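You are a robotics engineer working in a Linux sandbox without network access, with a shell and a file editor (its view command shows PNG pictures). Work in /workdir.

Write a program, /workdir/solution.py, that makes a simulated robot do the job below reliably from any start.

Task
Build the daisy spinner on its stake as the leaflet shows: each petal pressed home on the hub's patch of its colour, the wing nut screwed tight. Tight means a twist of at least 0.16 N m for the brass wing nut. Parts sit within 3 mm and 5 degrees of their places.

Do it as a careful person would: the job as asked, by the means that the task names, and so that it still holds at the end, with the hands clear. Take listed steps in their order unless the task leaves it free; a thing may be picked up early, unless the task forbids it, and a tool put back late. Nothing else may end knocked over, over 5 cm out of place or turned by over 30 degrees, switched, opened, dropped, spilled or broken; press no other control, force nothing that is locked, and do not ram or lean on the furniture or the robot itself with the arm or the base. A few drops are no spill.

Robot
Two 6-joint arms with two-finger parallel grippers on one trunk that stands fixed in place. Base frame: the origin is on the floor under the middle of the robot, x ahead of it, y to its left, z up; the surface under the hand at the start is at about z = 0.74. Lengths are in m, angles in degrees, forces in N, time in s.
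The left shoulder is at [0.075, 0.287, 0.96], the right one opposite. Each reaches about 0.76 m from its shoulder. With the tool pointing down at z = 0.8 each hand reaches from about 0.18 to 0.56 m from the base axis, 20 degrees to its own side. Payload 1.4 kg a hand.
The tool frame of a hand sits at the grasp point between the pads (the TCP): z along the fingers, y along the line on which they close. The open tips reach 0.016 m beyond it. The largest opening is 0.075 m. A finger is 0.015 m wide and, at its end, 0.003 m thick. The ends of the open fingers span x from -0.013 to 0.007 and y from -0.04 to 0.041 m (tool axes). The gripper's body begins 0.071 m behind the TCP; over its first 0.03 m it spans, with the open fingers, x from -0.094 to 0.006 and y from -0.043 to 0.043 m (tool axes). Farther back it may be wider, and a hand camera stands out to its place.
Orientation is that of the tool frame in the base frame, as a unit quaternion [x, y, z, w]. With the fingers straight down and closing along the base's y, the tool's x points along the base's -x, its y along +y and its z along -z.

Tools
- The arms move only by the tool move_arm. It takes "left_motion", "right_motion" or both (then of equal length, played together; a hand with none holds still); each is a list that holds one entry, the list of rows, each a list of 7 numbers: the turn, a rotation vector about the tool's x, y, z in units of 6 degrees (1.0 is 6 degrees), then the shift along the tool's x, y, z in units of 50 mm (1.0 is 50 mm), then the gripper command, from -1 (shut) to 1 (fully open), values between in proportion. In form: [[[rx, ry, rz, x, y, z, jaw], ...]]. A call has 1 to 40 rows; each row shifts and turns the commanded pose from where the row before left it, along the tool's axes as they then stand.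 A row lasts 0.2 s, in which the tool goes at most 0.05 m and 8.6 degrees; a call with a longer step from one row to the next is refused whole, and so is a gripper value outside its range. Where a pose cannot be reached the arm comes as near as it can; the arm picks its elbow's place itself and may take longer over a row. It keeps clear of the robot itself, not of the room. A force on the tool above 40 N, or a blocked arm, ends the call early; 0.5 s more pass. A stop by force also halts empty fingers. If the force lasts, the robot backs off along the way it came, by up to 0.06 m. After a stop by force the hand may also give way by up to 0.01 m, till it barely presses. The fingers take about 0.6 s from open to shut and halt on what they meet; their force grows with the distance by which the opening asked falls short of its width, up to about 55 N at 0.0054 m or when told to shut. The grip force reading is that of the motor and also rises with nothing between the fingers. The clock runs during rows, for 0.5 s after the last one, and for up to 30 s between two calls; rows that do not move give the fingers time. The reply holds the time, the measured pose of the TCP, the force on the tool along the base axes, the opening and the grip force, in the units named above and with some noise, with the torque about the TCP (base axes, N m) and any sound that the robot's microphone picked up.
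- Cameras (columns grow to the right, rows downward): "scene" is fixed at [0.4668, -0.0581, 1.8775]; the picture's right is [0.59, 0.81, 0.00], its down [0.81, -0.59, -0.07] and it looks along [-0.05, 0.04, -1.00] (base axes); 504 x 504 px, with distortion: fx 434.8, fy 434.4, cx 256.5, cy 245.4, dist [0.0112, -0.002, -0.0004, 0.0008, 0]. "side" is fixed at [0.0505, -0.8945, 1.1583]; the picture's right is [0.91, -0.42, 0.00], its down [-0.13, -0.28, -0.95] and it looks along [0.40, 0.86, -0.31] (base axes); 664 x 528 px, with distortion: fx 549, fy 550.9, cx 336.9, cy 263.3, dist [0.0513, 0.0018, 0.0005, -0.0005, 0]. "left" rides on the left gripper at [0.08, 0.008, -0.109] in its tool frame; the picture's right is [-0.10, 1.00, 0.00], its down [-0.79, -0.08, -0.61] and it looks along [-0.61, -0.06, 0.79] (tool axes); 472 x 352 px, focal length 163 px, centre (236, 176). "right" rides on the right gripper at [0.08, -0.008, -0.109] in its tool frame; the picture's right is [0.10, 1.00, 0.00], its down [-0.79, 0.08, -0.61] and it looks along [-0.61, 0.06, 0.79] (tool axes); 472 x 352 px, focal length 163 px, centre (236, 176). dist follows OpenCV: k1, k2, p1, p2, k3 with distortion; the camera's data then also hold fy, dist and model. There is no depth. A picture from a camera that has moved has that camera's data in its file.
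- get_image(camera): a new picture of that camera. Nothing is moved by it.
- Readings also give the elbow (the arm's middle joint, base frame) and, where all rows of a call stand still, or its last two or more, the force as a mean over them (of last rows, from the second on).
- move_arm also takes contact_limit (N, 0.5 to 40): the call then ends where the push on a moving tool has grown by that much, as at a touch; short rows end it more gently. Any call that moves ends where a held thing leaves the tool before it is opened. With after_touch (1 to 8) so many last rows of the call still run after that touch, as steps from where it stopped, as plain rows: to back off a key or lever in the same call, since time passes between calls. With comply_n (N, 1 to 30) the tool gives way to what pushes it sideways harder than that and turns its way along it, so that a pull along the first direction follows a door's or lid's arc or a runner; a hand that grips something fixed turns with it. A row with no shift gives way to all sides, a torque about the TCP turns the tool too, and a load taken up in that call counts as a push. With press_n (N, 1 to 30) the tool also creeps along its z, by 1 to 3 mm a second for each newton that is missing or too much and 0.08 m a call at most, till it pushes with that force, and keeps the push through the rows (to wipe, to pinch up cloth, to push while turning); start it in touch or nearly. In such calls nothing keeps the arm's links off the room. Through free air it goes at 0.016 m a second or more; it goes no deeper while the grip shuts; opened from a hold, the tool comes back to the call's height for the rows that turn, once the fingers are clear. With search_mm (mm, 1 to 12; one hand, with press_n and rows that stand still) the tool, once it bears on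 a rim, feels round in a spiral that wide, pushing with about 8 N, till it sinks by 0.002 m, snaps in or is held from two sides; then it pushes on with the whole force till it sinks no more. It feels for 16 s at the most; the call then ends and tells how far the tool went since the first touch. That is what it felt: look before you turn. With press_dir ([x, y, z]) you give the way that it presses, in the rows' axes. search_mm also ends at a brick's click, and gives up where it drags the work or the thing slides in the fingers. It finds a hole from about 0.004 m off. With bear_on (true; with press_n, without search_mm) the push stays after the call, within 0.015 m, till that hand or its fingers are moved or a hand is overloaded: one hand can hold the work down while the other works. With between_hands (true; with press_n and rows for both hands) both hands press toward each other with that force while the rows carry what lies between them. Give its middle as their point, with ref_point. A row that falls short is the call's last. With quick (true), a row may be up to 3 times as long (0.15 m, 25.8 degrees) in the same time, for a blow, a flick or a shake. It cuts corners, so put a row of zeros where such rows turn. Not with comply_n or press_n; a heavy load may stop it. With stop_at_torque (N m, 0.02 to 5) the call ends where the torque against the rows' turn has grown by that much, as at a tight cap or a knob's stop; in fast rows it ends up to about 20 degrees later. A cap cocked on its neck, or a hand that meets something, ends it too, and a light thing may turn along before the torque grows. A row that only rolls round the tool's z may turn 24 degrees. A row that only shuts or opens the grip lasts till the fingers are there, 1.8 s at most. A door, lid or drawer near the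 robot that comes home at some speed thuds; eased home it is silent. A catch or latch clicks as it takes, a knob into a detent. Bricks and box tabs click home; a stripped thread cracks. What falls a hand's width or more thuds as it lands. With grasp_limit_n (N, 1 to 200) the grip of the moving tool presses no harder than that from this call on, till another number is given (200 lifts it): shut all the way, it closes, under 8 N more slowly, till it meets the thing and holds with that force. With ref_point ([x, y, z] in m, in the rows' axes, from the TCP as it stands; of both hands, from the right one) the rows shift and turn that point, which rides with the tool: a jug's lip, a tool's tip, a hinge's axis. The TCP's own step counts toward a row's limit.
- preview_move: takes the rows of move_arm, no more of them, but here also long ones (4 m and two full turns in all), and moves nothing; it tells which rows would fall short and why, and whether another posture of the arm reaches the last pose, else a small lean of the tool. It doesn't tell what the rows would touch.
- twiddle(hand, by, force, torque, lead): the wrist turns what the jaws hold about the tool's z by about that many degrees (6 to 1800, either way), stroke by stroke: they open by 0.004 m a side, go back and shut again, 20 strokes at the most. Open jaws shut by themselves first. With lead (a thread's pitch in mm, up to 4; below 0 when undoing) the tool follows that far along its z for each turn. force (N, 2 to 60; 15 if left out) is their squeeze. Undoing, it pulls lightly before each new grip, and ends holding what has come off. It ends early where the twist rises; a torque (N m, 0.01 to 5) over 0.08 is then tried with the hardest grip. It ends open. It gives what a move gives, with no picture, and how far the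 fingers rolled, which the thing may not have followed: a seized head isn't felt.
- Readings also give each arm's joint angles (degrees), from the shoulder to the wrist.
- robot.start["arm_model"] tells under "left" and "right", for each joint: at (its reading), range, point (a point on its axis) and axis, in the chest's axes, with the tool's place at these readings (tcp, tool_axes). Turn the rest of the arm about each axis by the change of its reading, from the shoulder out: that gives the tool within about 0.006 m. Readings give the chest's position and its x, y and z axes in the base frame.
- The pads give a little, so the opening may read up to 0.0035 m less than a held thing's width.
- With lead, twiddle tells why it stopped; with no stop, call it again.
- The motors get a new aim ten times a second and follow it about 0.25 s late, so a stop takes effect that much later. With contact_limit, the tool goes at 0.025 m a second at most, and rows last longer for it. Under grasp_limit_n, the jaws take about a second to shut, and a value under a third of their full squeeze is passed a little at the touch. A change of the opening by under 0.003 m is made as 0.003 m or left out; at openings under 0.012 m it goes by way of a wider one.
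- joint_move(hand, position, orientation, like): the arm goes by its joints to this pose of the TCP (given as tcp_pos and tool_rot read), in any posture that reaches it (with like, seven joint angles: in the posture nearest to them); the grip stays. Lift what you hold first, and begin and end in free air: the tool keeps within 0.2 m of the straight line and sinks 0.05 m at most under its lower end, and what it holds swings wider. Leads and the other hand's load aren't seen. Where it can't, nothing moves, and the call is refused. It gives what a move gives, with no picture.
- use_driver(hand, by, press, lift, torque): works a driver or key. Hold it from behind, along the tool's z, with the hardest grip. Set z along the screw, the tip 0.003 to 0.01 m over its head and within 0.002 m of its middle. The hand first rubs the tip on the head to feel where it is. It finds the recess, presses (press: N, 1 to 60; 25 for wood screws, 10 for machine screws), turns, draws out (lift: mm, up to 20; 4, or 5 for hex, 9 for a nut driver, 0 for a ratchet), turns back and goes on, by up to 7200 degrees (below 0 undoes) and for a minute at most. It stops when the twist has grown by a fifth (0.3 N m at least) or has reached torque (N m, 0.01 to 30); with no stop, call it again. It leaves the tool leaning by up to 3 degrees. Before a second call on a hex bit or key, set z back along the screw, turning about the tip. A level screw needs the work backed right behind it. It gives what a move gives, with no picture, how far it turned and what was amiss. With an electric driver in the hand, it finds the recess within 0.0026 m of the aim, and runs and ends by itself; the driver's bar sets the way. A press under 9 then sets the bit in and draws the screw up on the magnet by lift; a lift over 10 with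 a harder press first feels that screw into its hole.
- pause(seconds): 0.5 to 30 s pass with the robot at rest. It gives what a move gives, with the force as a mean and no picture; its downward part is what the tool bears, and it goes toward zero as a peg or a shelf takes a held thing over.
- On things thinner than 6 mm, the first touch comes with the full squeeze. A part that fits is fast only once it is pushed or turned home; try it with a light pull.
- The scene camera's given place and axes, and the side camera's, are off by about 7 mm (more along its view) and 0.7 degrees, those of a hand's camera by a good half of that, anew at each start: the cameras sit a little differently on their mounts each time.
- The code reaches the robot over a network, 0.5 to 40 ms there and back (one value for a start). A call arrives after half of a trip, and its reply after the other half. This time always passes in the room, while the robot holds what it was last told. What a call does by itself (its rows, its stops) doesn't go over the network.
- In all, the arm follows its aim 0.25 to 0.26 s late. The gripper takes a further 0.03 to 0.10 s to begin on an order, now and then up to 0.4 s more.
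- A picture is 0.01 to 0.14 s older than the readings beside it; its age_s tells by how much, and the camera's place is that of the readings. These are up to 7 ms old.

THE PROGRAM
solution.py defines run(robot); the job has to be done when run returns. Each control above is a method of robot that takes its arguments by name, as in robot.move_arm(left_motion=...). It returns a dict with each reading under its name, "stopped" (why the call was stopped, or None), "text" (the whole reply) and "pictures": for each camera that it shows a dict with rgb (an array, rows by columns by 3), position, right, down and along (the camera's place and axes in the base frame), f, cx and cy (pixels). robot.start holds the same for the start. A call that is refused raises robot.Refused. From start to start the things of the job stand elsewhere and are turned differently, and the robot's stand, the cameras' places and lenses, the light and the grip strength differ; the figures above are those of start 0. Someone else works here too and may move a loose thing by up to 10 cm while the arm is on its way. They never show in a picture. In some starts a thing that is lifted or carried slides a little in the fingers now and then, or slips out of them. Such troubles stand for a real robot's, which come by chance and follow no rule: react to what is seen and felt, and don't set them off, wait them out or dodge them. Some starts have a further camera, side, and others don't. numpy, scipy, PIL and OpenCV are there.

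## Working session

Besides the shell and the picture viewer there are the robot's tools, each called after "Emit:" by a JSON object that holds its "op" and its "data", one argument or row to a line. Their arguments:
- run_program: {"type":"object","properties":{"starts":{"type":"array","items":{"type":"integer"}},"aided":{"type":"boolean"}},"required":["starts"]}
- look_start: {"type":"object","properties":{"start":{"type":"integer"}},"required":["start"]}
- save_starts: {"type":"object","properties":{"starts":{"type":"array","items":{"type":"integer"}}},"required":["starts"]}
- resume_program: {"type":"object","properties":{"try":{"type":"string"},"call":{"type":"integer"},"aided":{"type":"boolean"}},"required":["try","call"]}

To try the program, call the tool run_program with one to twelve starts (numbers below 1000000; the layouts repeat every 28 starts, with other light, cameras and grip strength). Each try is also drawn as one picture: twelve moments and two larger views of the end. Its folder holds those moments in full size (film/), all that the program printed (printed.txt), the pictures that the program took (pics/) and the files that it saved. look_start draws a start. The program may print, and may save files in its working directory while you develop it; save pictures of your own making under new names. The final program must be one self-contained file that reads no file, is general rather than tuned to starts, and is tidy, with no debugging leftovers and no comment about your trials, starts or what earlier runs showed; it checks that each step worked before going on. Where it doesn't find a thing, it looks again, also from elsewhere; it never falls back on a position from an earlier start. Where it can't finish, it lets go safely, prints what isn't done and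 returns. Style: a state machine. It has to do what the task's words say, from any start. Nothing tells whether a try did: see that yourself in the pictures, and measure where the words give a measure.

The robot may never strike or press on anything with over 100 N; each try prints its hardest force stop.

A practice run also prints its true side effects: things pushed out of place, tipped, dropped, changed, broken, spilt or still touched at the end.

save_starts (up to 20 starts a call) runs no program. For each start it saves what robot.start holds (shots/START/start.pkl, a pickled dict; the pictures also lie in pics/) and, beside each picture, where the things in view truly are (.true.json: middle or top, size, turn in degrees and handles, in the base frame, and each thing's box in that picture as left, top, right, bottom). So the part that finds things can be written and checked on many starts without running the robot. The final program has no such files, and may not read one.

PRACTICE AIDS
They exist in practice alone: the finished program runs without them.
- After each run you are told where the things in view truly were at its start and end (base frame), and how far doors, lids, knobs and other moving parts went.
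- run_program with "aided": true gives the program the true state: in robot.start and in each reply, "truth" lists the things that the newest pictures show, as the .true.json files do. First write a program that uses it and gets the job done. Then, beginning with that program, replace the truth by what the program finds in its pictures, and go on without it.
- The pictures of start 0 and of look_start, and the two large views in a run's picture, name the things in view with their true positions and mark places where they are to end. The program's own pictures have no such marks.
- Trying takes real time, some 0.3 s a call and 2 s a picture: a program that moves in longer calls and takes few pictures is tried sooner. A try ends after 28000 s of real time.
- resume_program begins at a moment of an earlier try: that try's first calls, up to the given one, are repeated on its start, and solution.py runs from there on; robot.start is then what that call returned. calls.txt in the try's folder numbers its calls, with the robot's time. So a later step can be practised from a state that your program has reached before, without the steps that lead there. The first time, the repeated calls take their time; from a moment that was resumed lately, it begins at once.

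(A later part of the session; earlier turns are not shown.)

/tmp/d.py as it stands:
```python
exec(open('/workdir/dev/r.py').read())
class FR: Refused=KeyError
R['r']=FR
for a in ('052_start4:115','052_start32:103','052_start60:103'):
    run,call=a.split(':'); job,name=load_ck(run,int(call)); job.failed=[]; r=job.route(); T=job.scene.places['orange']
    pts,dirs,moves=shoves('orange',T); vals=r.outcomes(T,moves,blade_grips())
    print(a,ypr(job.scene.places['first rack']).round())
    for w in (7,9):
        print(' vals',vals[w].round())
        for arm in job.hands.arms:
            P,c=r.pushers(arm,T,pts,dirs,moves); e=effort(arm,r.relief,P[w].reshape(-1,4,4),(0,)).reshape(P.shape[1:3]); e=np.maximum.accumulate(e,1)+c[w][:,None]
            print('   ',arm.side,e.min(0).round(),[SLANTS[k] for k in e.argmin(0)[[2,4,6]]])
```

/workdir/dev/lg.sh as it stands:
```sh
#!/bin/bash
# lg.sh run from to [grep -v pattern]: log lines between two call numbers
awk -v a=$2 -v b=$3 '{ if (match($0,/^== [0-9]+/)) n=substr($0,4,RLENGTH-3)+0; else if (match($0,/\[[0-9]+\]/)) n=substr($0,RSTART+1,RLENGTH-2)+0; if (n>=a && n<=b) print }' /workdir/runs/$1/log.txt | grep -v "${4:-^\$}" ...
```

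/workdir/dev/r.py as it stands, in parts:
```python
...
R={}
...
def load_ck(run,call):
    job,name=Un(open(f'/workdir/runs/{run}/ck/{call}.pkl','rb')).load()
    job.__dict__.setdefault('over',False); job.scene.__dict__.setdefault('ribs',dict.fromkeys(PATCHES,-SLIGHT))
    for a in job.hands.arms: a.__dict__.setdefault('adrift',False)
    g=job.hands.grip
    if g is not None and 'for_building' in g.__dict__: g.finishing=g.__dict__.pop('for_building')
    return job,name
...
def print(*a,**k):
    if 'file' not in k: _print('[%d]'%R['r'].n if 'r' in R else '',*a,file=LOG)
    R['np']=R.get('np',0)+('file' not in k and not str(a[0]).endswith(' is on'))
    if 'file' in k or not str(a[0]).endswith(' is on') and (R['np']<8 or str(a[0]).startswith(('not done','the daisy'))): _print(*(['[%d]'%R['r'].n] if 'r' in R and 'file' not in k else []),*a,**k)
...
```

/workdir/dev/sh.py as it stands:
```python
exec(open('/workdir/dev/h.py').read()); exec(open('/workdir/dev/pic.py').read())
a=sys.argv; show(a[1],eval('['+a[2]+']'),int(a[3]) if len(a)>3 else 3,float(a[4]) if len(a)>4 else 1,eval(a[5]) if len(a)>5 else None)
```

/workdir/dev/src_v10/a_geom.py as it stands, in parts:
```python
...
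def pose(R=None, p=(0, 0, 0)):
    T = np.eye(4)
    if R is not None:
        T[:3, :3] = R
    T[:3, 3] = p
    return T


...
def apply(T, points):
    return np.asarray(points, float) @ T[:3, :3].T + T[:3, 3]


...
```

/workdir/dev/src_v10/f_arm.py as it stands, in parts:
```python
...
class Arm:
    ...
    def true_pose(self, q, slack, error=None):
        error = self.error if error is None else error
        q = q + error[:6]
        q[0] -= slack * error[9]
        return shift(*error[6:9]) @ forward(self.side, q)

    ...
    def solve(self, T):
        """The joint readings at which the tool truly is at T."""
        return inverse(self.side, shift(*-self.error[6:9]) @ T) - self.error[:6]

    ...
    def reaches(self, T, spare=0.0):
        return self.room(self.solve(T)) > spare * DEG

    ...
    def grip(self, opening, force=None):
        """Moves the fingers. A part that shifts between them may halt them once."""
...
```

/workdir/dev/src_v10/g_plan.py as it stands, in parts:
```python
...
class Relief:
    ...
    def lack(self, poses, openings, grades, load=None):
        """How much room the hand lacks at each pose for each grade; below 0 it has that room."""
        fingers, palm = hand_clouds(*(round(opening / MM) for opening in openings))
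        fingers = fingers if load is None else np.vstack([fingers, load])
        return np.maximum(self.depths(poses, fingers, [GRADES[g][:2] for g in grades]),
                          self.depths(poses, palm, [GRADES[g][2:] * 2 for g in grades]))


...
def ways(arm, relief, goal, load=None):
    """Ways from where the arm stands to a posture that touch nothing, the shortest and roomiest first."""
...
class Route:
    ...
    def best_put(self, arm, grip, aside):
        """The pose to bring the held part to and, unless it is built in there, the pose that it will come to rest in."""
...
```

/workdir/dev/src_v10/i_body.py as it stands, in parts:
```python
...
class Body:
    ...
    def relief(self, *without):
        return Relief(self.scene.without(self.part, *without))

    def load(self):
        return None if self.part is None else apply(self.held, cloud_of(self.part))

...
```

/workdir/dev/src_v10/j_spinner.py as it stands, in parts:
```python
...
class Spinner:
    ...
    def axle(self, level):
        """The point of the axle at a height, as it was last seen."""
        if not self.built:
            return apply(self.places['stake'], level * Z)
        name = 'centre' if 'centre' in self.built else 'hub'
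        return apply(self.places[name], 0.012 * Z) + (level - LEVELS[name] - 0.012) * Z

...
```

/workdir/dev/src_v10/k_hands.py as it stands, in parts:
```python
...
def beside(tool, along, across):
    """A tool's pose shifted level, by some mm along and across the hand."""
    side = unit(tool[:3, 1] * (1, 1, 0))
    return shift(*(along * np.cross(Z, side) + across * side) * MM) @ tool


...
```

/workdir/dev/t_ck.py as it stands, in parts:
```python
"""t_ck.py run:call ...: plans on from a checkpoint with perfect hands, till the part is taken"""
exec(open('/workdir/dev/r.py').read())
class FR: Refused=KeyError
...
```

```bash
cd /workdir && cat > dev/t_213.py <<'EOF'
exec(open('/workdir/dev/r.py').read())
class FR: Refused=KeyError
R['r']=FR
job,name=load_ck('068_start213',684); h=job.hands; arm=h.arm; sc=job.scene
print(name, ypr(arm.pose).round(1), 'hub',ypr(sc.places['hub']).round(1))
for c in PATCHES: print(c, (apply(sc.places[c],(0.11,0,0))*1000).round())
rel=h.relief()
print('lack start', rel.lack(arm.pose[None],(arm.width,arm.opening),(TIGHT,FAIR,AMPLE,PASSING),h.load())*1000)
route=job.route(); grip=replace(h.grip,pose=inv(h.held),width=max(h.grip.width,arm.width))
drop,rest=route.best_put(arm,grip,False)
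over=pose(drop[:3,:3],job.spinner.axle(AXLE_END+0.022))@inv(h.held)
for across in SHAPES['nut'].radius/MM+np.array([28,8]):
    T=beside(over,0,-across)
    if arm.reaches(T,3): break
print('goal',ypr(T).round(1), 'cam',(T@arm.mount)[:3,3], (T@arm.mount)[:3,2])
ws=ways(arm,rel,arm.solve(T),h.load())
for w in ws[:2]:
    P=np.array([arm.true_pose(q,0) for q in w]); L=rel.lack(P,(arm.width,arm.opening),(TIGHT,PASSING),h.load())
    print(np.c_[P[:,:3,3]*1000,L*1000].round(0))
EOF
python3 dev/t_213.py
```

```text
carry [155.2  34.4 179.9 475.5   1.3 800. ] hub [  0.3  -0.7  -0.9 573.   84.3 778.4]
red [712.  85. 792.]
orange [642. 205. 789.]
yellow [503. 205. 787.]
green [434.  84. 789.]
blue [504. -36. 791.]
purple [643. -36. 793.]
lack start [[ 6.11  8.11  9.56 30.96]]
goal [ 179.8   35.8 -179.4  564.8   33.   872.3] cam [0.43 0.04 0.91] [ 0.96 -0.07 -0.29]
[[476.   2. 830. -25.  -0.]
 [488.   4. 834. -24.   0.]
 [499.   6. 839. -24.   1.]
 [509.   8. 843. -24.   0.]
 [520.  11. 848. -25.  -2.]
 [530.  14. 853. -27.  -8.]
 [539.  18. 858. -31. -13.]
 [548.  23. 862. -39. -19.]
 [557.  28. 867. -48. -25.]
 [565.  33. 872. -59. -25.]]
[[476.   2. 830. -25.  -0.]
 [488.   3. 837. -27.  -2.]
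 [499.   5. 845. -30.  -5.]
 [510.   8. 853. -33.  -9.]
 [520.  11. 861. -38. -15.]
 [530.  14. 869. -43. -23.]
 [540.  18. 877. -51. -32.]
 [549.  23. 885. -62. -42.]
 [557.  28. 894. -74. -51.]
 [565.  33. 902. -88. -55.]
 [565.  33. 872. -59. -25.]]
```

```bash
cd /workdir && grep -l "pop" runs/*/log.txt; W=200 dev/lg.sh 068_start211 156 235 "x^"; awk '$1>=170 && $1<=215 {printf "%s ",$1}' runs/068_start211/ck/pics.txt
```

```text
runs/068_start213/log.txt
 [157] sight orange [61.4 0. -13. 683.4 -2.8 741.6] -> [61.2 0.3 -13.1 686.1 -0.4 742.5] 
 [159] sight orange [61.2 0.3 -13.1 686.1 -0.4 742.5] -> [61.2 -0.1 -12.7 687. 0.7 741.8] 
 [160] down miss [1.6 1.7 7.2] F[-2. -0. 0.]
 [161] sight orange [61.2 -0.1 -12.7 687. 0.7 741.8] -> [61.4 0.3 -9.9 685.1 2. 743.1] 
 [162] down miss [1.8 0.9 3.8] F[-2. -2. 2.]
[163] take: the orange is not where it was
== 163 t272 cpu50 recover orange aside right
== 165 t275 cpu50 calibrate orange aside right
== 165 t275 cpu50 search orange aside right
 [168] update hub -> 0.715 [-47.6 0. 0. 390.6 268.9 740. ]
 [168] update red -> 0.8429 [90.5 0. -13. 396.8 59.4 741.6] rib -0.4
 [168] update orange -> 0.7543 [60.9 -0. -13. 678.7 -3.1 741.6] rib -0.4
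 [168] update yellow -> 0.831 [-158.3 8. -8.1 448.7 -261.5 759.1] rib -0.3
 [168] update green -> 0.8751 [-18. -2.4 -41.3 548.2 301.1 743.4] rib -0.5
 [168] update blue -> 0.8021 [-19.9 0. -13. 341.6 -155.5 741.6] rib -0.5
 [168] update purple -> 0.8461 [150.4 0. -13. 512. 342.5 741.6] rib -0.3
 [168] update first rack -> 0.7962 [66.4 0. 0. 602.2 207.4 740. ]
 [168] update second rack -> 0.7576 [-89.7 0. 0. 563. -226.4 740. ]
 [168] update centre -> 0.9276 [2.5 0. 0. 353. -105.2 740. ]
 [168] update nut -> 0.6967 [163.9 0. 0. 448.5 186.8 740. ]
== 168 t282 cpu51 choose orange aside None
== 168 t282 cpu51 study orange aside None
 [174] update orange -> 0.7528 [61. 0. -13. 683. -2.7 741.6] rib -1.0
== 174 t295 cpu52 decide orange aside left
 [174] best_take [61. 0. -13. 683. -2.7 741.6] True -> (33.75,right,G(p50 [1. 0. 7.] o22),[61. 0. -13. 683. -2.7 741.6]) 
 [174] best_slide [61. 0. -13. 683. -2.7 741.6] -> (16.66,left,.,[0. 0. 0. -14.1 -14.1 0. ],G(p-2 [87. 6. 12.] o20)) 
 [174] best_take [61. 0. -13. 668.8 -16.8 741.6] True -> (20.7,right,G(p44 [2. 0. 6.] o22),[61. 0. -13. 668.8 -16.8 741.6]) 
== 174 t295 cpu55 take orange aside left
 [179] sight orange [61. 0. -13. 683. -2.7 741.6] -> [61.1 0.7 -13.2 684.3 1.8 742.7] 
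 [181] sight orange [61.1 0.7 -13.2 684.3 1.8 742.7] -> [60.8 0.7 -13.3 683.6 1.3 743.1] 
 [182] down miss [0.4 0.2 4. ] F[-2. -1. 0.]
 [183] sight orange [60.8 0.7 -13.3 683.6 1.3 743.1] -> [60.9 0.5 -14.2 684.3 3. 743. ] 
 [184] grip 0 200 -> None w13.3
 [186] check_hold -> 0.4703 chg [-0.1 -37.3 -0.3 0.9 0.1 7.5] plan [-0.1 -37.3 -0.3 2.3 0.1 5.6] w13.3
== 186 t319 cpu56 carry orange aside right
 [186] best_put right G(p13 [-0. -0. 1.] o22) True -> ([-90. 0. 0. 453. -322.1 744.5],[-90. 0. -13. 453. -322.1 741.6]) 
 [189] check_hold -> 0.6735 chg [0.1 -16.5 -0.2 -3.4 -0.2 5.9] plan [0. -53.8 -0.4 -4. -0.1 8.3] w13.3
== 189 t326 cpu57 carry orange aside right
 [189] best_put right G(p-4 [2. 0. -5.] o22) True -> ([-123.4 14.6 -13.4 428.1 -391.9 763.5],[-120. 0. -13. 425.5 -390.6 741.6]) 
 [192] check_hold -> 0.3702 chg [0.1 0.4 -0.2 -0.3 0. 0.2] plan [0.2 -53.4 -0.6 -4.3 -0.1 8.2] w13.3
 [192] bare -> False 
== 192 t330 cpu58 carry orange aside right
 [192] best_put right G(p-3 [2. 0. -6.] o22) True -> ([86.6 14.6 -13.4 608.1 -420.1 763.5],[90. 0. -13. 611. -420. 741.6]) 
 [195] check_hold -> 0.6199 chg [0. 0.6 0.9 -0.8 0.1 -0.8] plan [-0.2 -52.9 0.2 -4.1 0.1 7.1] w13.3
 [195] bare -> True 
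 [197] down miss [0.8 -6.7 9.9] F[-1. -1. 3.]
 [198] grip 0.021 -> None w21.7
== 199 t346 cpu59 search orange aside right
 [202] update hub -> 0.7168 [-47.6 0. 0. 390.5 269. 740. ]
 [202] update red -> 0.8423 [90.5 0. -13. 396.7 59.4 741.6] rib -0.5
 [202] update orange -> 0.7529 [73.3 0. -13. 603.2 -423. 741.6] rib -0.3
 [202] update yellow -> 0.8627 [-131.3 2.2 -3.8 360.4 -229.4 753.7] rib -0.3
 [202] update green -> 0.8731 [-18. -2.6 -41.4 548.2 301.2 742.7] rib -0.5
 [202] update blue -> 0.8056 [-35.4 0. -13. 323.5 -136.4 741.6] rib -0.5
 [202] update purple -> 0.8443 [150.3 0. -13. 511.9 342.4 741.6] rib -0.3
 [202] update first rack -> 0.7932 [66.3 0. 0. 602.2 207.4 740. ]
 [202] update second rack -> 0.7119 [-139.5 0. 0. 424.7 -305.2 740. ]
 [202] update centre -> 0.9211 [-4. 0. 0. 352.8 -105.4 740. ]
 [202] update nut -> 0.6993 [163.9 0. 0. 448.5 186.8 740. ]
== 202 t351 cpu61 choose orange aside None
== 202 t351 cpu61 study hub None
 [208] update hub -> 0.7882 [-47.9 0. 0. 386.3 275.9 740. ]
 [208] update first rack -> 0.8194 [66. 0. 0. 602.3 211.6 740. ]
 [208] update purple -> 0.7814 [150.4 0. -13. 510.9 351.1 741.6] rib -0.5
 [208] update nut -> 0.7432 [164.3 0. 0. 442.7 193.7 740. ]
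 [208] update red -> 0.8358 [90.7 -0. -13. 393.1 63.3 741.6] rib -1.2
== 208 t363 cpu63 decide hub left
 [208] best_take [-47.9 0. 0. 386.3 275.9 740. ] False -> (4.28,left,G(p0 [0. 1. 17.] o31),[-47.9 0. 0. 386.3 275.9 740. ]) 
== 208 t363 cpu63 take hub left
 [211] sight hub [-47.9 0. 0. 386.3 275.9 740. ] -> [-47.6 0.4 -0.2 387.9 277.3 738.8] 
 [213] sight hub [-47.6 0.4 -0.2 387.9 277.3 738.8] -> [-47.7 0.5 -0.1 387.9 277.4 738.7] 
 [214] down miss [-1.6 0.2 -0.1] F[0. 1. 2.]
 [215] sight hub [-47.7 0.5 -0.1 387.9 277.4 738.7] -> [-47.7 0.6 -0.1 388.1 277.6 738.6] 
 [216] grip 0 30 -> None w22.8
 [218] check_hold -> 0.6891 chg [-0.4 0.3 0.2 -0.1 -0.8 -0. ] plan [-0.4 0.3 0.2 -0.1 0.4 -0. ] w22.8
== 218 t374 cpu63 carry hub left
 [218] best_put left G(p0 [-0. -0. 17.] o31) False -> ([-119.8 0. 0. 586.1 0.4 776. ],None) 
== 218 t374 cpu63 build_on_axle hub left
 [221] check_hold -> 0.6154 chg [0. 0.1 0.2 -0. 0.6 -0.2] plan [-0.4 0.4 0.4 -0.1 1. -0.3] w22.8
 [224] check_hold -> 0.6354 chg [-0.2 -0.1 -0.1 0. -0.2 0. ] plan [-0.6 0.3 0.4 -0.1 0.7 -0.2] w22.8
 [224] track -> 0.8512 [0. 0.2 -0.4 585.5 0.2 742.2]
 [230] settle x4 miss [-2.9 1.7 -5. ] F[-0. -0. -1.]
 [231] down miss [-0.3 0. -0.1] F[1. -0. 0.]
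 [231] hop 0.094 0.077 -> 0.07692 
 [232] down miss [-0.3 0.6 -1.9] F[0. 0. -1.]
 [235] settle x3 miss [0.1 0.1 -0.1] F[0. -1. -2.]
171 174 179 181 183 186 189 192 195 205 208 211 213 215 
```

```bash
cd /workdir && sed -n 215,614p src/g_plan.py
```

```text
        fingers, palm = (SHAPES[name].distance(apply(T, cloud)).min() for cloud in hand_clouds(opening))
        if fingers > 1 * MM and palm > 5 * MM:
            grips.append(Grip(T, opening * MM, width * MM, *rest))

    def tool(yaw, pitch, *tips):
        return tool_pose(yaw * DEG, pitch * DEG, np.array(tips) * MM)

    if name == 'nut':
        for yaw in (90, 270):
            for pitch in range(-130, 131, 10):
                ahead = pitch - math.copysign(90, pitch)
                # A fingertip that leans ahead gets down to a lying nut's wing with its corner only.
                lean, cornered = min(abs(ahead), 45) * DEG, 15 < ahead < 55
                add(tool(yaw, pitch, 0, 0, 17 + 1.5 * cornered) @ shift(z=(7 - 5.3 * math.sin(lean)) / math.cos(lean) * MM),
                    58, 45.2, 20, 0.5 + 5 * cornered)
        for yaw in (0, 180):
            for pitch in (-27, -15, 0, 12, 24, 36):
                add(tool(yaw, pitch, 0, 0, 4 + abs(pitch) / 24), 31, 16.5, 30, (pitch / 25) ** 2, pitch > -20)
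                for side in (0, 180):
                    behind = 5 * math.tan((22 - pitch) * DEG) * math.cos(yaw * DEG)
                    add(turn(Z, side * DEG) @ turn(X, -90 * DEG) @ tool(yaw, pitch, -behind, -9, -4.5), 38, 15, 20, 4 + (pitch / 25) ** 2)
    elif name in PATCHES:
        for yaw in (0, 180):
            for pitch in (-25, -12, 0, 12, 24, 36, 44, 50):
                for x, opening, cost in ((1, 28, 0), (1, 22, 1.5), (13, 28, 0.3), (24, 28, 0.5), (24, 22, 2), (11, 42, 1)):
                    add(tool(yaw, pitch, x, 0, 5 + abs(pitch) / 46), opening, 13.3, 200, cost + (pitch / 35) ** 2, x == 1 and -20 < pitch < 40)
    else:
        for yaw in range(0, 360, 30):
            for pitch in (-25, -15, 0, 14, 28, 40, 48):
                if name == 'hub':
                    add(tool(yaw, pitch, 0, 0, 16 + abs(pitch) / 40), 31, 23, 30, (pitch / 30) ** 2 + (0.5 if yaw % 60 else 0), -20 < pitch < 45)
                else:
                    for opening, cost in ((70, 0), (64, 1.5)):
                        add(tool(yaw, pitch, 0, 0, 4 + abs(pitch) / 40), opening, 53.5, 30, cost + (pitch / 35) ** 2, -20 < pitch < 45)
    return grips


def backed(tools):
    """Poses of the tool that are drawn back, level, till the fingertips are clear of what they held."""
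    tools = np.array(tools)
    tools[..., :3, 3] -= 0.022 * unit(tools[..., :3, 2] * (1, 1, 0))
    return tools


@functools.lru_cache(None)
def blade_grips():
    """Grips on the faces of a lying petal's blade, with one fingertip slid under its raised edge."""
    shape, rest, grips = SHAPES[ORDER[1]], set_down(ORDER[1], PETAL_RESTS[False]), []
    fingers, steps = hand_clouds(round(PINCH / MM))[0], np.arange(0.04, 0, -0.001)
    fingers, own = fingers[fingers[:, 2] > -0.02], Relief({ORDER[1]: rest})
    for yaw in range(170, 290, 7):
        for pitch in (57, 60, 63):
            for spin in (80, 90, -90, -100):
                T = tool_pose(yaw * DEG, pitch * DEG) @ turn(Z, spin * DEG)
                tip, ahead = apply(T, (0, -0.01 * np.sign(T[2, 1]), TIP)), unit(T[:3, 2] * (1, 1, 0))
                T = shift(0.085 - tip[0], 0.009 - tip[1], TABLE + 0.0005 - apply(T, fingers)[:, 2].min()) @ T
                poses = [inv(rest) @ shift(*-step * ahead) @ T for step in steps]
                free = np.logical_and.accumulate([shape.distance(apply(P, fingers)).min() > 0.3 * MM for P in poses])
                depth = (own.dips((0.085, 0.009, TABLE + 0.001) - steps[free, None] * ahead) > 0).sum()
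                if depth >= 8:
                    grips.append(Grip(poses[free.sum() - 1], PINCH, 0.002, 7, max(2, 14 - depth)))
    return grips


def kind_of(name):
    return 'petal' if name in PATCHES else name


def set_down(name, T):
    """A pose raised or lowered till the thing stands on the table."""
    return shift(z=TABLE - apply(T, SHAPES[name].hull)[:, 2].min()) @ T


def at_rest(name, T):
    """The pose of a thing that lies on the bare table about as it does at T."""
    R, pivot = rot(Z * heading(T[:3, 0])), SHAPES[name].middle
    if name == 'nut' and T[2, 2] < 0.7:
        R = frame(T[:3, 2] * (1, 1, 0), T[:3, 0])[:3, :3]
    elif name in PATCHES:
        R, pivot = R @ PETAL_RESTS[overturned(name, T)][:3, :3], PETAL_TIP if T[2, 0] < -0.6 else pivot
    return set_down(name, pose(R, apply(T, pivot) - R @ pivot))


@functools.lru_cache(None)
def rests_for(name, over=False):
    """How a part can rest on the table, about the origin, and from which poses it settles into that (with a cost)."""
    def resting(*options):
        poses = [(set_down(name, T @ shift(-SHAPES[name].middle[0])), cost) for T, cost in options]
        return poses[0][0], poses

    if name == 'nut':
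        return [resting(*((turn(X, angle * DEG), (angle / 16) ** 2) for angle in (0, 10, -10, 19, -19, 27, -27))),
                resting((turn(X, 90 * DEG), 1))]
    if name in PATCHES:
        return [resting((PETAL_RESTS[over], 0), (turn(X, over * math.pi), 0.3))]
    return [resting((np.eye(4), 0))]


def free_frames(name, rest, relief):
    """The places and turns on the table at which a resting part has room, each with a cost if that room is scant."""
    frames = np.array([pose(rot(Z * yaw * DEG), (x, y, 0)) for x, y in free_spots(relief) for yaw in range(0, 360, 30)]).reshape(-1, 4, 4)
    crowded = relief.depths(shift(z=0.002) @ frames @ rest, cloud_of(name), ((8, 0), (14, 0))) > 0
    return zip(frames[~crowded[:, 0]], crowded[~crowded[:, 0], 1])


def topplings(name, relief):
    """Poses in which a petal stands aslant on its tip so that it tips over the right way up, each with a cost."""
    rest = rests_for(name)[0][0]
    slants = [(set_down(name, shift(-SHAPES[name].middle[0]) @ about(PETAL_TIP, rot(Y * slant * DEG))), (slant / 45) ** 2)
              for slant in (50, 58, 66, 74)]
    return [(place @ T, cost + scant) for place, scant in free_frames(name, rest, relief) for T, cost in slants]


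SKEWS = ([(0, 0)], [(angle, 0) for angle in (20, -20, 38, -38)], [(0, 2.5), (0, -2.5)])


def stances(name, T, relief, skews=SKEWS[0]):
    """The poses into which the shutting fingers can turn a part that lies at T, with a cost and whether that is sure.

    A skew is an angle (degrees) by which they swing a petal about its bar, and a way (mm) by which they shift it aside.
    """
    if name == 'nut' and abs(T[2, 2]) < 0.7:
        return [(frame(T[:3, 2] * (1, 1, 0), np.cross(Z, T[:3, 2]) * np.sign(T[2, 1] + 1e-9), T[:3, 3]), 0.0, True)]
    if name not in PATCHES:
        return [(T, 0.0, True)]
    if overturned(name, T):
        return [(stance @ OVER, *rest) for stance, *rest in stances(name, T @ OVER, relief, skews)]
    roll, options = math.atan2(T[2, 1], T[2, 2]) / DEG, []
    for skew, way in skews:
        aside = way * MM * unit(np.cross(Z, T[:3, 0]))
        swept = np.array([shift(*part * aside) @ about(apply(T, BAR), rot(Z * part * skew * DEG)) @ T for part in (0, 0.33, 0.67, 1)])
        depths = relief.depths(swept, cloud_of(name), ((0, 0),))[:, 0]
        if depths.max() > max(0, depths[0]) + 2 * MM:
            continue
        most = 14 if skew else 21
        for to in sorted({np.clip(roll, -most, most), -most, -7, 0, 11, most}, key=lambda to: abs(to - roll)):
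            rise = max(0.0, 0.0137 * abs(math.sin(to * DEG)) - 0.004)
            options.append((shift(z=rise) @ swept[-1] @ about(BAR, rot(X * (to - roll) * DEG)),
                            min(abs(to - roll), 40) / 13 + (to / 16) ** 2 + abs(skew) / 10 + 2 * abs(way), abs(to - roll) < 25 and not skew))
    return options


def repeats(arm, poses, failed):
    """What it costs to try poses of the tool that are like some that failed."""
    apart = [np.linalg.norm((poses - tool)[..., :3, :] * (1, 1, 1, 15), axis=(-2, -1)) for who, tool in failed if who is arm]
    return sum((8 * np.exp(-distance / 0.4) for distance in apart), np.zeros(poses.shape[:-2]))


PUSHES = np.arange(0, 0.095, 0.01)
SHIFTS = np.array([[shift(*length * direction) for length in PUSHES] for direction in ring(1, 0)])
# How the shut fingers may stand as they push: their lean ahead and aside, and their spin (degrees).
SLANTS = [(ahead, aside, spin) for ahead in (-25, -12, 0, 15, 30, 42, 52, 58) for aside in (0, -22, 22) for spin in (0, -45, 45, -90, 90)]
# The fingertips' heights as they push: down on the table, or clear of a rack's board.
BOARD = 0.0073
ON_TABLE, OVER_BOARD = 0.002, BOARD + 0.005
ROUGH_TILTS = np.radians([(0, 0, 0), (-45, 0, 0), (-25, 0, 0), (-13, 0, 0), (25, 0, 0), (48, 0, 0), (0, 15, 0), (0, -15, 0)])


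def shoves(name, T):
    """The points at which a part may be pushed, the directions, how each of them moves it step by step, and their costs.

    A petal that is pushed at its bar swings about the place where its blade rests, and the other way round. Pushed at
    one of its ends it tends to veer off.
    """
    def straight(point, direction, cost):
        return point, direction, [shift(*length * direction) for length in PUSHES], cost

    if name in PATCHES:
        aside = unit(np.cross(Z, T[:3, 0]))
        options = [(apply(T, (x, 0, 0.006)), sense * aside,
                    [about(apply(T, pivot * X), rot(Z * sense * length / (x - pivot))) for length in PUSHES], 0)
                   for x, pivot in ((0, 0.075), (0.014, 0.08), (0.026, 0.085), (0.075, 0), (0.088, 0)) for sense in (1, -1)]
        options += [straight(apply(T, (x, 0, 0.006)), rot(Z * (angle + veer) * DEG) @ aside, 2 * REGRIP)
                    for x, angle in ((-0.008, -90), (0.1, 90)) for veer in (-12, 0, 12)]
    else:
        options = [straight(apply(T, 0.009 * Z), direction, 0) for direction in ring(1, 0)]
    return [np.array(column) for column in zip(*options)]


class Route:
    """The cheapest way to bring a part to one of its goals, if need be by setting it down to take it anew.

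    The goals are the poses in which it is built in or, for an overturned petal, those from which it is tipped over.
    """

    def __init__(self, name, over, arms, places, off_table=None, goals=(), goal_places=None, failed=()):
        self.name, self.over, self.arms, self.grips, self.failed = name, over, arms, grips_for(name, over), failed
        self.places, self.off_table, self.rests = places, off_table, None
        self.relief, self.spot_relief = Relief(places), Relief({**places, 'rotor': places['stake']}, off_table)
        self.goals = topplings(name, self.spot_relief) if over else goals
        self.goal_relief = self.spot_relief if over or not goals else Relief(goal_places)

    def efforts(self, arm, relief, poses, grips, letting_go=False):
        """The cost of each grip on the part at each pose."""
        costs = np.empty((len(poses), len(grips)))
        for opening, width in {(grip.opening, grip.width) for grip in grips}:
            k = [i for i, grip in enumerate(grips) if (grip.opening, grip.width) == (opening, width)]
            tools = np.asarray(poses)[:, None] @ np.array([grips[i].pose for i in k])
            openings = (grips[k[0]].release, width) if letting_go else (opening, width + 0.004)
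            costs[:, k] = effort(arm, relief, tools.reshape(-1, 4, 4), openings).reshape(len(poses), -1)
            costs[:, k] += repeats(arm, tools, self.failed)
        return costs

    def finishing(self, arm, grips):
        """The cost of ending the route with each grip, at each goal."""
        costs, able = np.full((len(self.goals), len(grips)), np.inf), [k for k, grip in enumerate(grips) if grip.finishing]
        costs[:, able] = self.efforts(arm, self.goal_relief, [T for T, _ in self.goals], [grips[k] for k in able], letting_go=True)
        return costs + np.array([[cost] for _, cost in self.goals])

    def find_rests(self):
        """Finds the free places to set the part down, and the cost of going on from each."""
        if self.rests is not None:
            return
        rests, drops = [], []
        for rest, options in rests_for(self.name, self.over):
            for place, scant in free_frames(self.name, rest, self.spot_relief):
                drops += [(place @ T, cost + scant, len(rests)) for T, cost in options]
                rests.append(place @ rest)
        if not rests:
            raise Setback(f'there is no free place to set down the {self.name}')
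        self.rests = np.array(rests)
        self.drops, self.drop_costs, self.drop_rests = (np.array(column) for column in zip(*drops))
        self.puts = {arm: self.efforts(arm, self.spot_relief, self.drops, self.grips) + self.drop_costs[:, None] for arm in self.arms}
        first = np.unique(self.drop_rests, return_index=True)[1]
        takes = {arm: self.puts[arm][first] + [grip.cost for grip in self.grips] for arm in self.arms}
        ends = {arm: self.finishing(arm, self.grips).min(0) for arm in self.arms}
        self.values = np.full(len(rests), np.inf)
        for _ in range(3):
            onward = {arm: np.minimum(ends[arm], self.relaying(arm)) for arm in self.arms}
            self.values = np.min([(takes[arm] + onward[arm]).min(1) for arm in self.arms], axis=0)
        self.values = np.minimum(self.values, 10 * REGRIP)

    def relaying(self, arm):
        """The cost of going on with each grip by way of setting the part down."""
        return REGRIP + (self.puts[arm] + self.values[self.drop_rests, None]).min(0)

    def takes(self, T, options):
        """The cost of taking a part that lies at T, for each arm, each of its stances and each grip."""
        poses = np.array([stance for stance, _, _ in options])
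        costs = np.array([self.efforts(arm, self.relief, poses, self.grips) for arm in self.arms])
        costs += np.array([[cost] for _, cost, _ in options]) + [grip.cost for grip in self.grips]
        if self.name in PATCHES:
            own = Relief({self.name: T})
            for k, grip in enumerate(self.grips):
                fingers = hand_clouds(round(grip.opening / MM))[0]
                costs[:, own.depths(poses @ grip.pose, fingers, ((0, 0),))[:, 0] > 0, k] = np.inf
        return costs

    def can_take(self, T):
        return bool(self.takes(T, stances(self.name, T, self.relief)).min(initial=np.inf) < LAST_RESORT)

    def best_take(self, T, aside):
        """The cost of the whole route, and the arm, grip and stance with which to take the part."""
        best = (np.inf, None, None, None)
        for skews in SKEWS[:1 + 2 * (self.name in PATCHES)]:
            options = stances(self.name, T, self.relief, skews)
            if best[0] < 2.5 * REGRIP or not options:
                continue
            takes = self.takes(T, options)
            onward = np.array([self.finishing(arm, self.grips).min(0) for arm in self.arms])[:, None]
            onward = onward + [[0 if sure and not aside else np.inf] for _, _, sure in options]
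            if np.isfinite(takes).any() and (takes + onward).min() > takes.min() + REGRIP:
                self.find_rests()
                onward = np.minimum(onward, [[self.relaying(arm)] for arm in self.arms])
            costs = takes + onward
            arm, stance, grip = np.unravel_index(costs.argmin(), costs.shape)
            if costs.min() < best[0]:
                best = (float(costs.min()), self.arms[arm], self.grips[grip], options[stance][0])
        return best

    def pushers(self, arm, T, points, directions, moves, level):
        """The poses of the shut fingers at a level for each shove, each slant of the hand and each step, and the slants' costs."""
        fingers = hand_clouds(0)[0]
        tools = np.array([pose(leaning(arm, points[0], ahead, 0, 0, aside)) @ turn(Z, spin * DEG) @ shift(z=-TIP) for ahead, aside, spin in SLANTS])
        tools[:, 2, 3] += [TABLE + level - apply(tool, fingers)[:, 2].min() for tool in tools]
        backs = np.array([[shift(*(point - back * direction)[:2]) for back in np.arange(0.075, 0, -0.003)]
                          for point, direction in zip(points, directions)])
        poses = backs[:, None] @ tools[:, None]
        touching = Relief({self.name: T}).depths(poses.reshape(-1, 4, 4), fingers[fingers[:, 2] > -0.04], ((4, 0),)) > 0
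        last = np.maximum(touching.reshape(poses.shape[:3]).argmax(2) - 1, 0)
        poses = np.take_along_axis(poses, last[..., None, None, None], 2).repeat(len(PUSHES), 2)
        poses[..., :3, 3] += (np.einsum('ksij,kj->ksi', moves[..., :3, :3], points) + moves[..., :3, 3] - points[:, None])[:, None]
        # Fingers that slant over the part tend to ride up on it.
        riding = 8 * np.maximum(0, -directions @ tools[:, :3, 2].T) ** 2
        return poses, np.where(last > 0, riding + [(ahead / 45) ** 2 + abs(aside) / 40 + abs(spin) / 180 for ahead, aside, spin in SLANTS], np.inf)

    def awkwardness(self, poses):
        """How far some poses of the part lie out of the band in which the arms work well."""
        farness = np.min([arm.distance(poses[..., :3, 3]) for arm in self.arms], 0)
        return np.maximum(0, farness - 0.55) + np.maximum(0, 0.27 - poses[..., 0, 3])

    def gripping(self, poses):
        """The least cost of a grip, with either arm, on the part at each pose."""
        return np.min([(self.efforts(arm, self.relief, poses, self.grips) + [grip.cost for grip in self.grips]).min(1) for arm in self.arms], 0)

    def pinching(self, arm, tools):
        """The cost of sliding the fingers onto a blade or off it, for each pose of the tool."""
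        poses = tools.reshape(-1, 4, 4)
        return np.max([effort(arm, self.relief, P, (PINCH, 0)) for P in (poses, backed(poses))], 0).reshape(tools.shape[:-2])

    def drawing(self, poses, grips):
        """The least cost of drawing a petal by its blade some way toward an arm, from each pose."""
        tools, costs = poses[:, None] @ np.array([grip.pose for grip in grips]), []
        for arm in self.arms:
            inward = shift(*rot(Z * outward(arm, poses[0, :3, 3])) @ (-0.05 * X))
            costs.append(np.maximum(self.pinching(arm, tools), self.pinching(arm, inward @ tools)) + [grip.cost for grip in grips])
        return np.min(costs, axis=(0, 2))

    def landed(self, T, moves):
        """Where the part comes to lie after some moves: on the table, or on the board that it has not left."""
        rest = at_rest(self.name, T)
        height = np.clip((apply(T, SHAPES[self.name].middle) - apply(rest, SHAPES[self.name].middle))[2], 0, BOARD)
        ends = moves @ rest
        ends[:, 2, 3] += np.clip(self.relief.depths(ends, cloud_of(self.name), ((0, 0),))[:, 0], 0, height)
        return ends

    def outcomes(self, T, moves, pinches=()):
        """The cost of going on after each step of some ways to slide the part: by taking it, or else by sliding it further."""
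        dips = Relief(self.places, self.off_table).depths((moves @ T).reshape(-1, 4, 4), cloud_of(self.name), ((0, -2.5), (8, -2.5)))
        dips = dips.reshape(*moves.shape[:2], 2)
        caught, rubbing = (np.maximum.accumulate(dips[..., 0] > np.maximum(0, dips[0, 0, 0] + 0.0025 - easing * PUSHES), 1)
                           for easing in (0, 0.2))
        values = np.where(caught, np.inf, 25 * PUSHES + 0.4 * np.cumsum(dips[..., 1] > 0, 1) + 12 * rubbing)
        values[:, :2] = np.inf
        free = np.isfinite(values)
        if free.any():
            ends = self.landed(T, moves[free])
            further = np.where(self.awkwardness(ends) < self.awkwardness(T) - 0.01, 0, self.drawing(ends, pinches) if pinches else np.inf)
            further = np.minimum(further, 2 * LAST_RESORT - 200 * np.broadcast_to(PUSHES, free.shape)[free])
            values[free] += np.minimum(self.gripping(ends), 12 + 100 * self.awkwardness(ends) + further)
        return values

    def best_slide(self, T):
        """The cost of sliding the part to where it is better to take, the arm, its poses, how the part is moved, and the grip.

        Without a grip, the shut fingers push.
        """
        lies_flat = self.name in PATCHES and not self.over and gap(T, at_rest(self.name, T))[1] < 10 * DEG
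        pinches, options = blade_grips() if lies_flat and self.awkwardness(T) > 0.08 else [], []

        def consider(arm, poses, costs, efforts, moves, values, grips=None):
            costs = (costs + repeats(arm, poses[:, :, 0], self.failed))[..., None] + values[:, None] + np.maximum.accumulate(efforts, 2)
            way, k, step = np.unravel_index(costs.argmin(), costs.shape)
            options.append((float(costs.min()), arm, poses[way, k, :step + 1], moves[way, step], grips and grips[k]))

        points, directions, moves, doubts = shoves(self.name, T)
        values = self.outcomes(T, moves, pinches) + doubts[:, None]
        raised = apply(T, cloud_of(self.name))[:, 2].mean() > TABLE + OVER_BOARD
        for arm in self.arms:
            for level in (ON_TABLE, OVER_BOARD)[:1 + raised]:
                poses, costs = self.pushers(arm, T, points, directions, moves, level)
                efforts = effort(arm, self.relief, poses.reshape(-1, 4, 4), (0,)).reshape(poses.shape[:3])
                consider(arm, poses, costs + REGRIP * (level == OVER_BOARD), efforts, moves, values)
            grips = [grip for grip in pinches if np.isfinite(self.pinching(arm, T @ grip.pose))]
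            if grips:
                poses = SHIFTS[:, None] @ np.array([T @ grip.pose for grip in grips])[:, None]
                consider(arm, poses, np.array([grip.cost for grip in grips]), self.pinching(arm, poses), SHIFTS, self.outcomes(T, SHIFTS), grips)
        return min(options, key=lambda option: option[0])

    def rough_drops(self):
        """Slanted and raised poses from which the part falls into each rest: the poses, their costs and their rests."""
        middle = SHAPES[self.name].middle
        drops = [(shift(z=lift) @ set_down(self.name, rest @ about(middle, rot(tilt))),
                  3 + np.linalg.norm(tilt) / (15 * DEG) + lift / 0.004, k)
                 for k, rest in enumerate(self.rests) for tilt in ROUGH_TILTS for lift in (0, 0.006)]
        return (np.array(column) for column in zip(*drops))

    def best_put(self, arm, grip, aside):
        """The pose to bring the held part to and, unless it is built in there, the pose that it will come to rest in."""
        def relay(drops, costs, rests):
            costs = costs + self.efforts(arm, self.spot_relief, drops, [grip])[:, 0]
            k = (costs + self.values[rests]).argmin()
            return REGRIP + costs[k] + self.values[rests[k]], drops[k], self.rests[rests[k]]

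        ends = self.finishing(arm, [grip])[:, 0] + (np.inf if aside else 0)
        goal = self.goals[ends.argmin()][0]
        options = [(ends.min(), goal, at_rest(self.name, goal) if self.over else None)]
        if ends.min() > REGRIP:
            self.find_rests()
            options.append(relay(self.drops, self.drop_costs, self.drop_rests))
            if min(option[0] for option in options) > self.values.min() + 3 * REGRIP:
                options.append(relay(*self.rough_drops()))
        cost, drop, rest = min(options, key=lambda option: option[0])
        if not np.isfinite(cost):
            raise Setback(f'the {self.name} cannot be put anywhere with this grip')
        return drop, rest


def free_spots(relief, count=48):
    """Well spread places on the table with the most room around them."""
    x, y = np.moveaxis(CELL_PLACES, 2, 0)
    bare = (relief.widened[0] <= TABLE + 1e-4) & (x > 0.19)
    around = np.minimum(cv2.distanceTransform(bare.astype(np.uint8), cv2.DIST_L2, 5) * CELL, 0.05)
    merit = np.where((around > 0.024) & (x < 0.62) & (abs(y) < 0.52), around - 0.15 * np.hypot(x - 0.36, y), -np.inf)
    spots = []
    while len(spots) < count and np.isfinite(merit.max()):
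        k = np.unravel_index(merit.argmax(), merit.shape)
        spots.append((x[k], y[k]))
        merit[np.hypot(x - x[k], y - y[k]) < 0.04] = -np.inf
    return spots
```

```bash
cd /workdir && python3 dev/sh.py 068_start211 183,186,189,192,195 3 1.3 && cp view/a.png view/b.png
```

```text
(no output)
```

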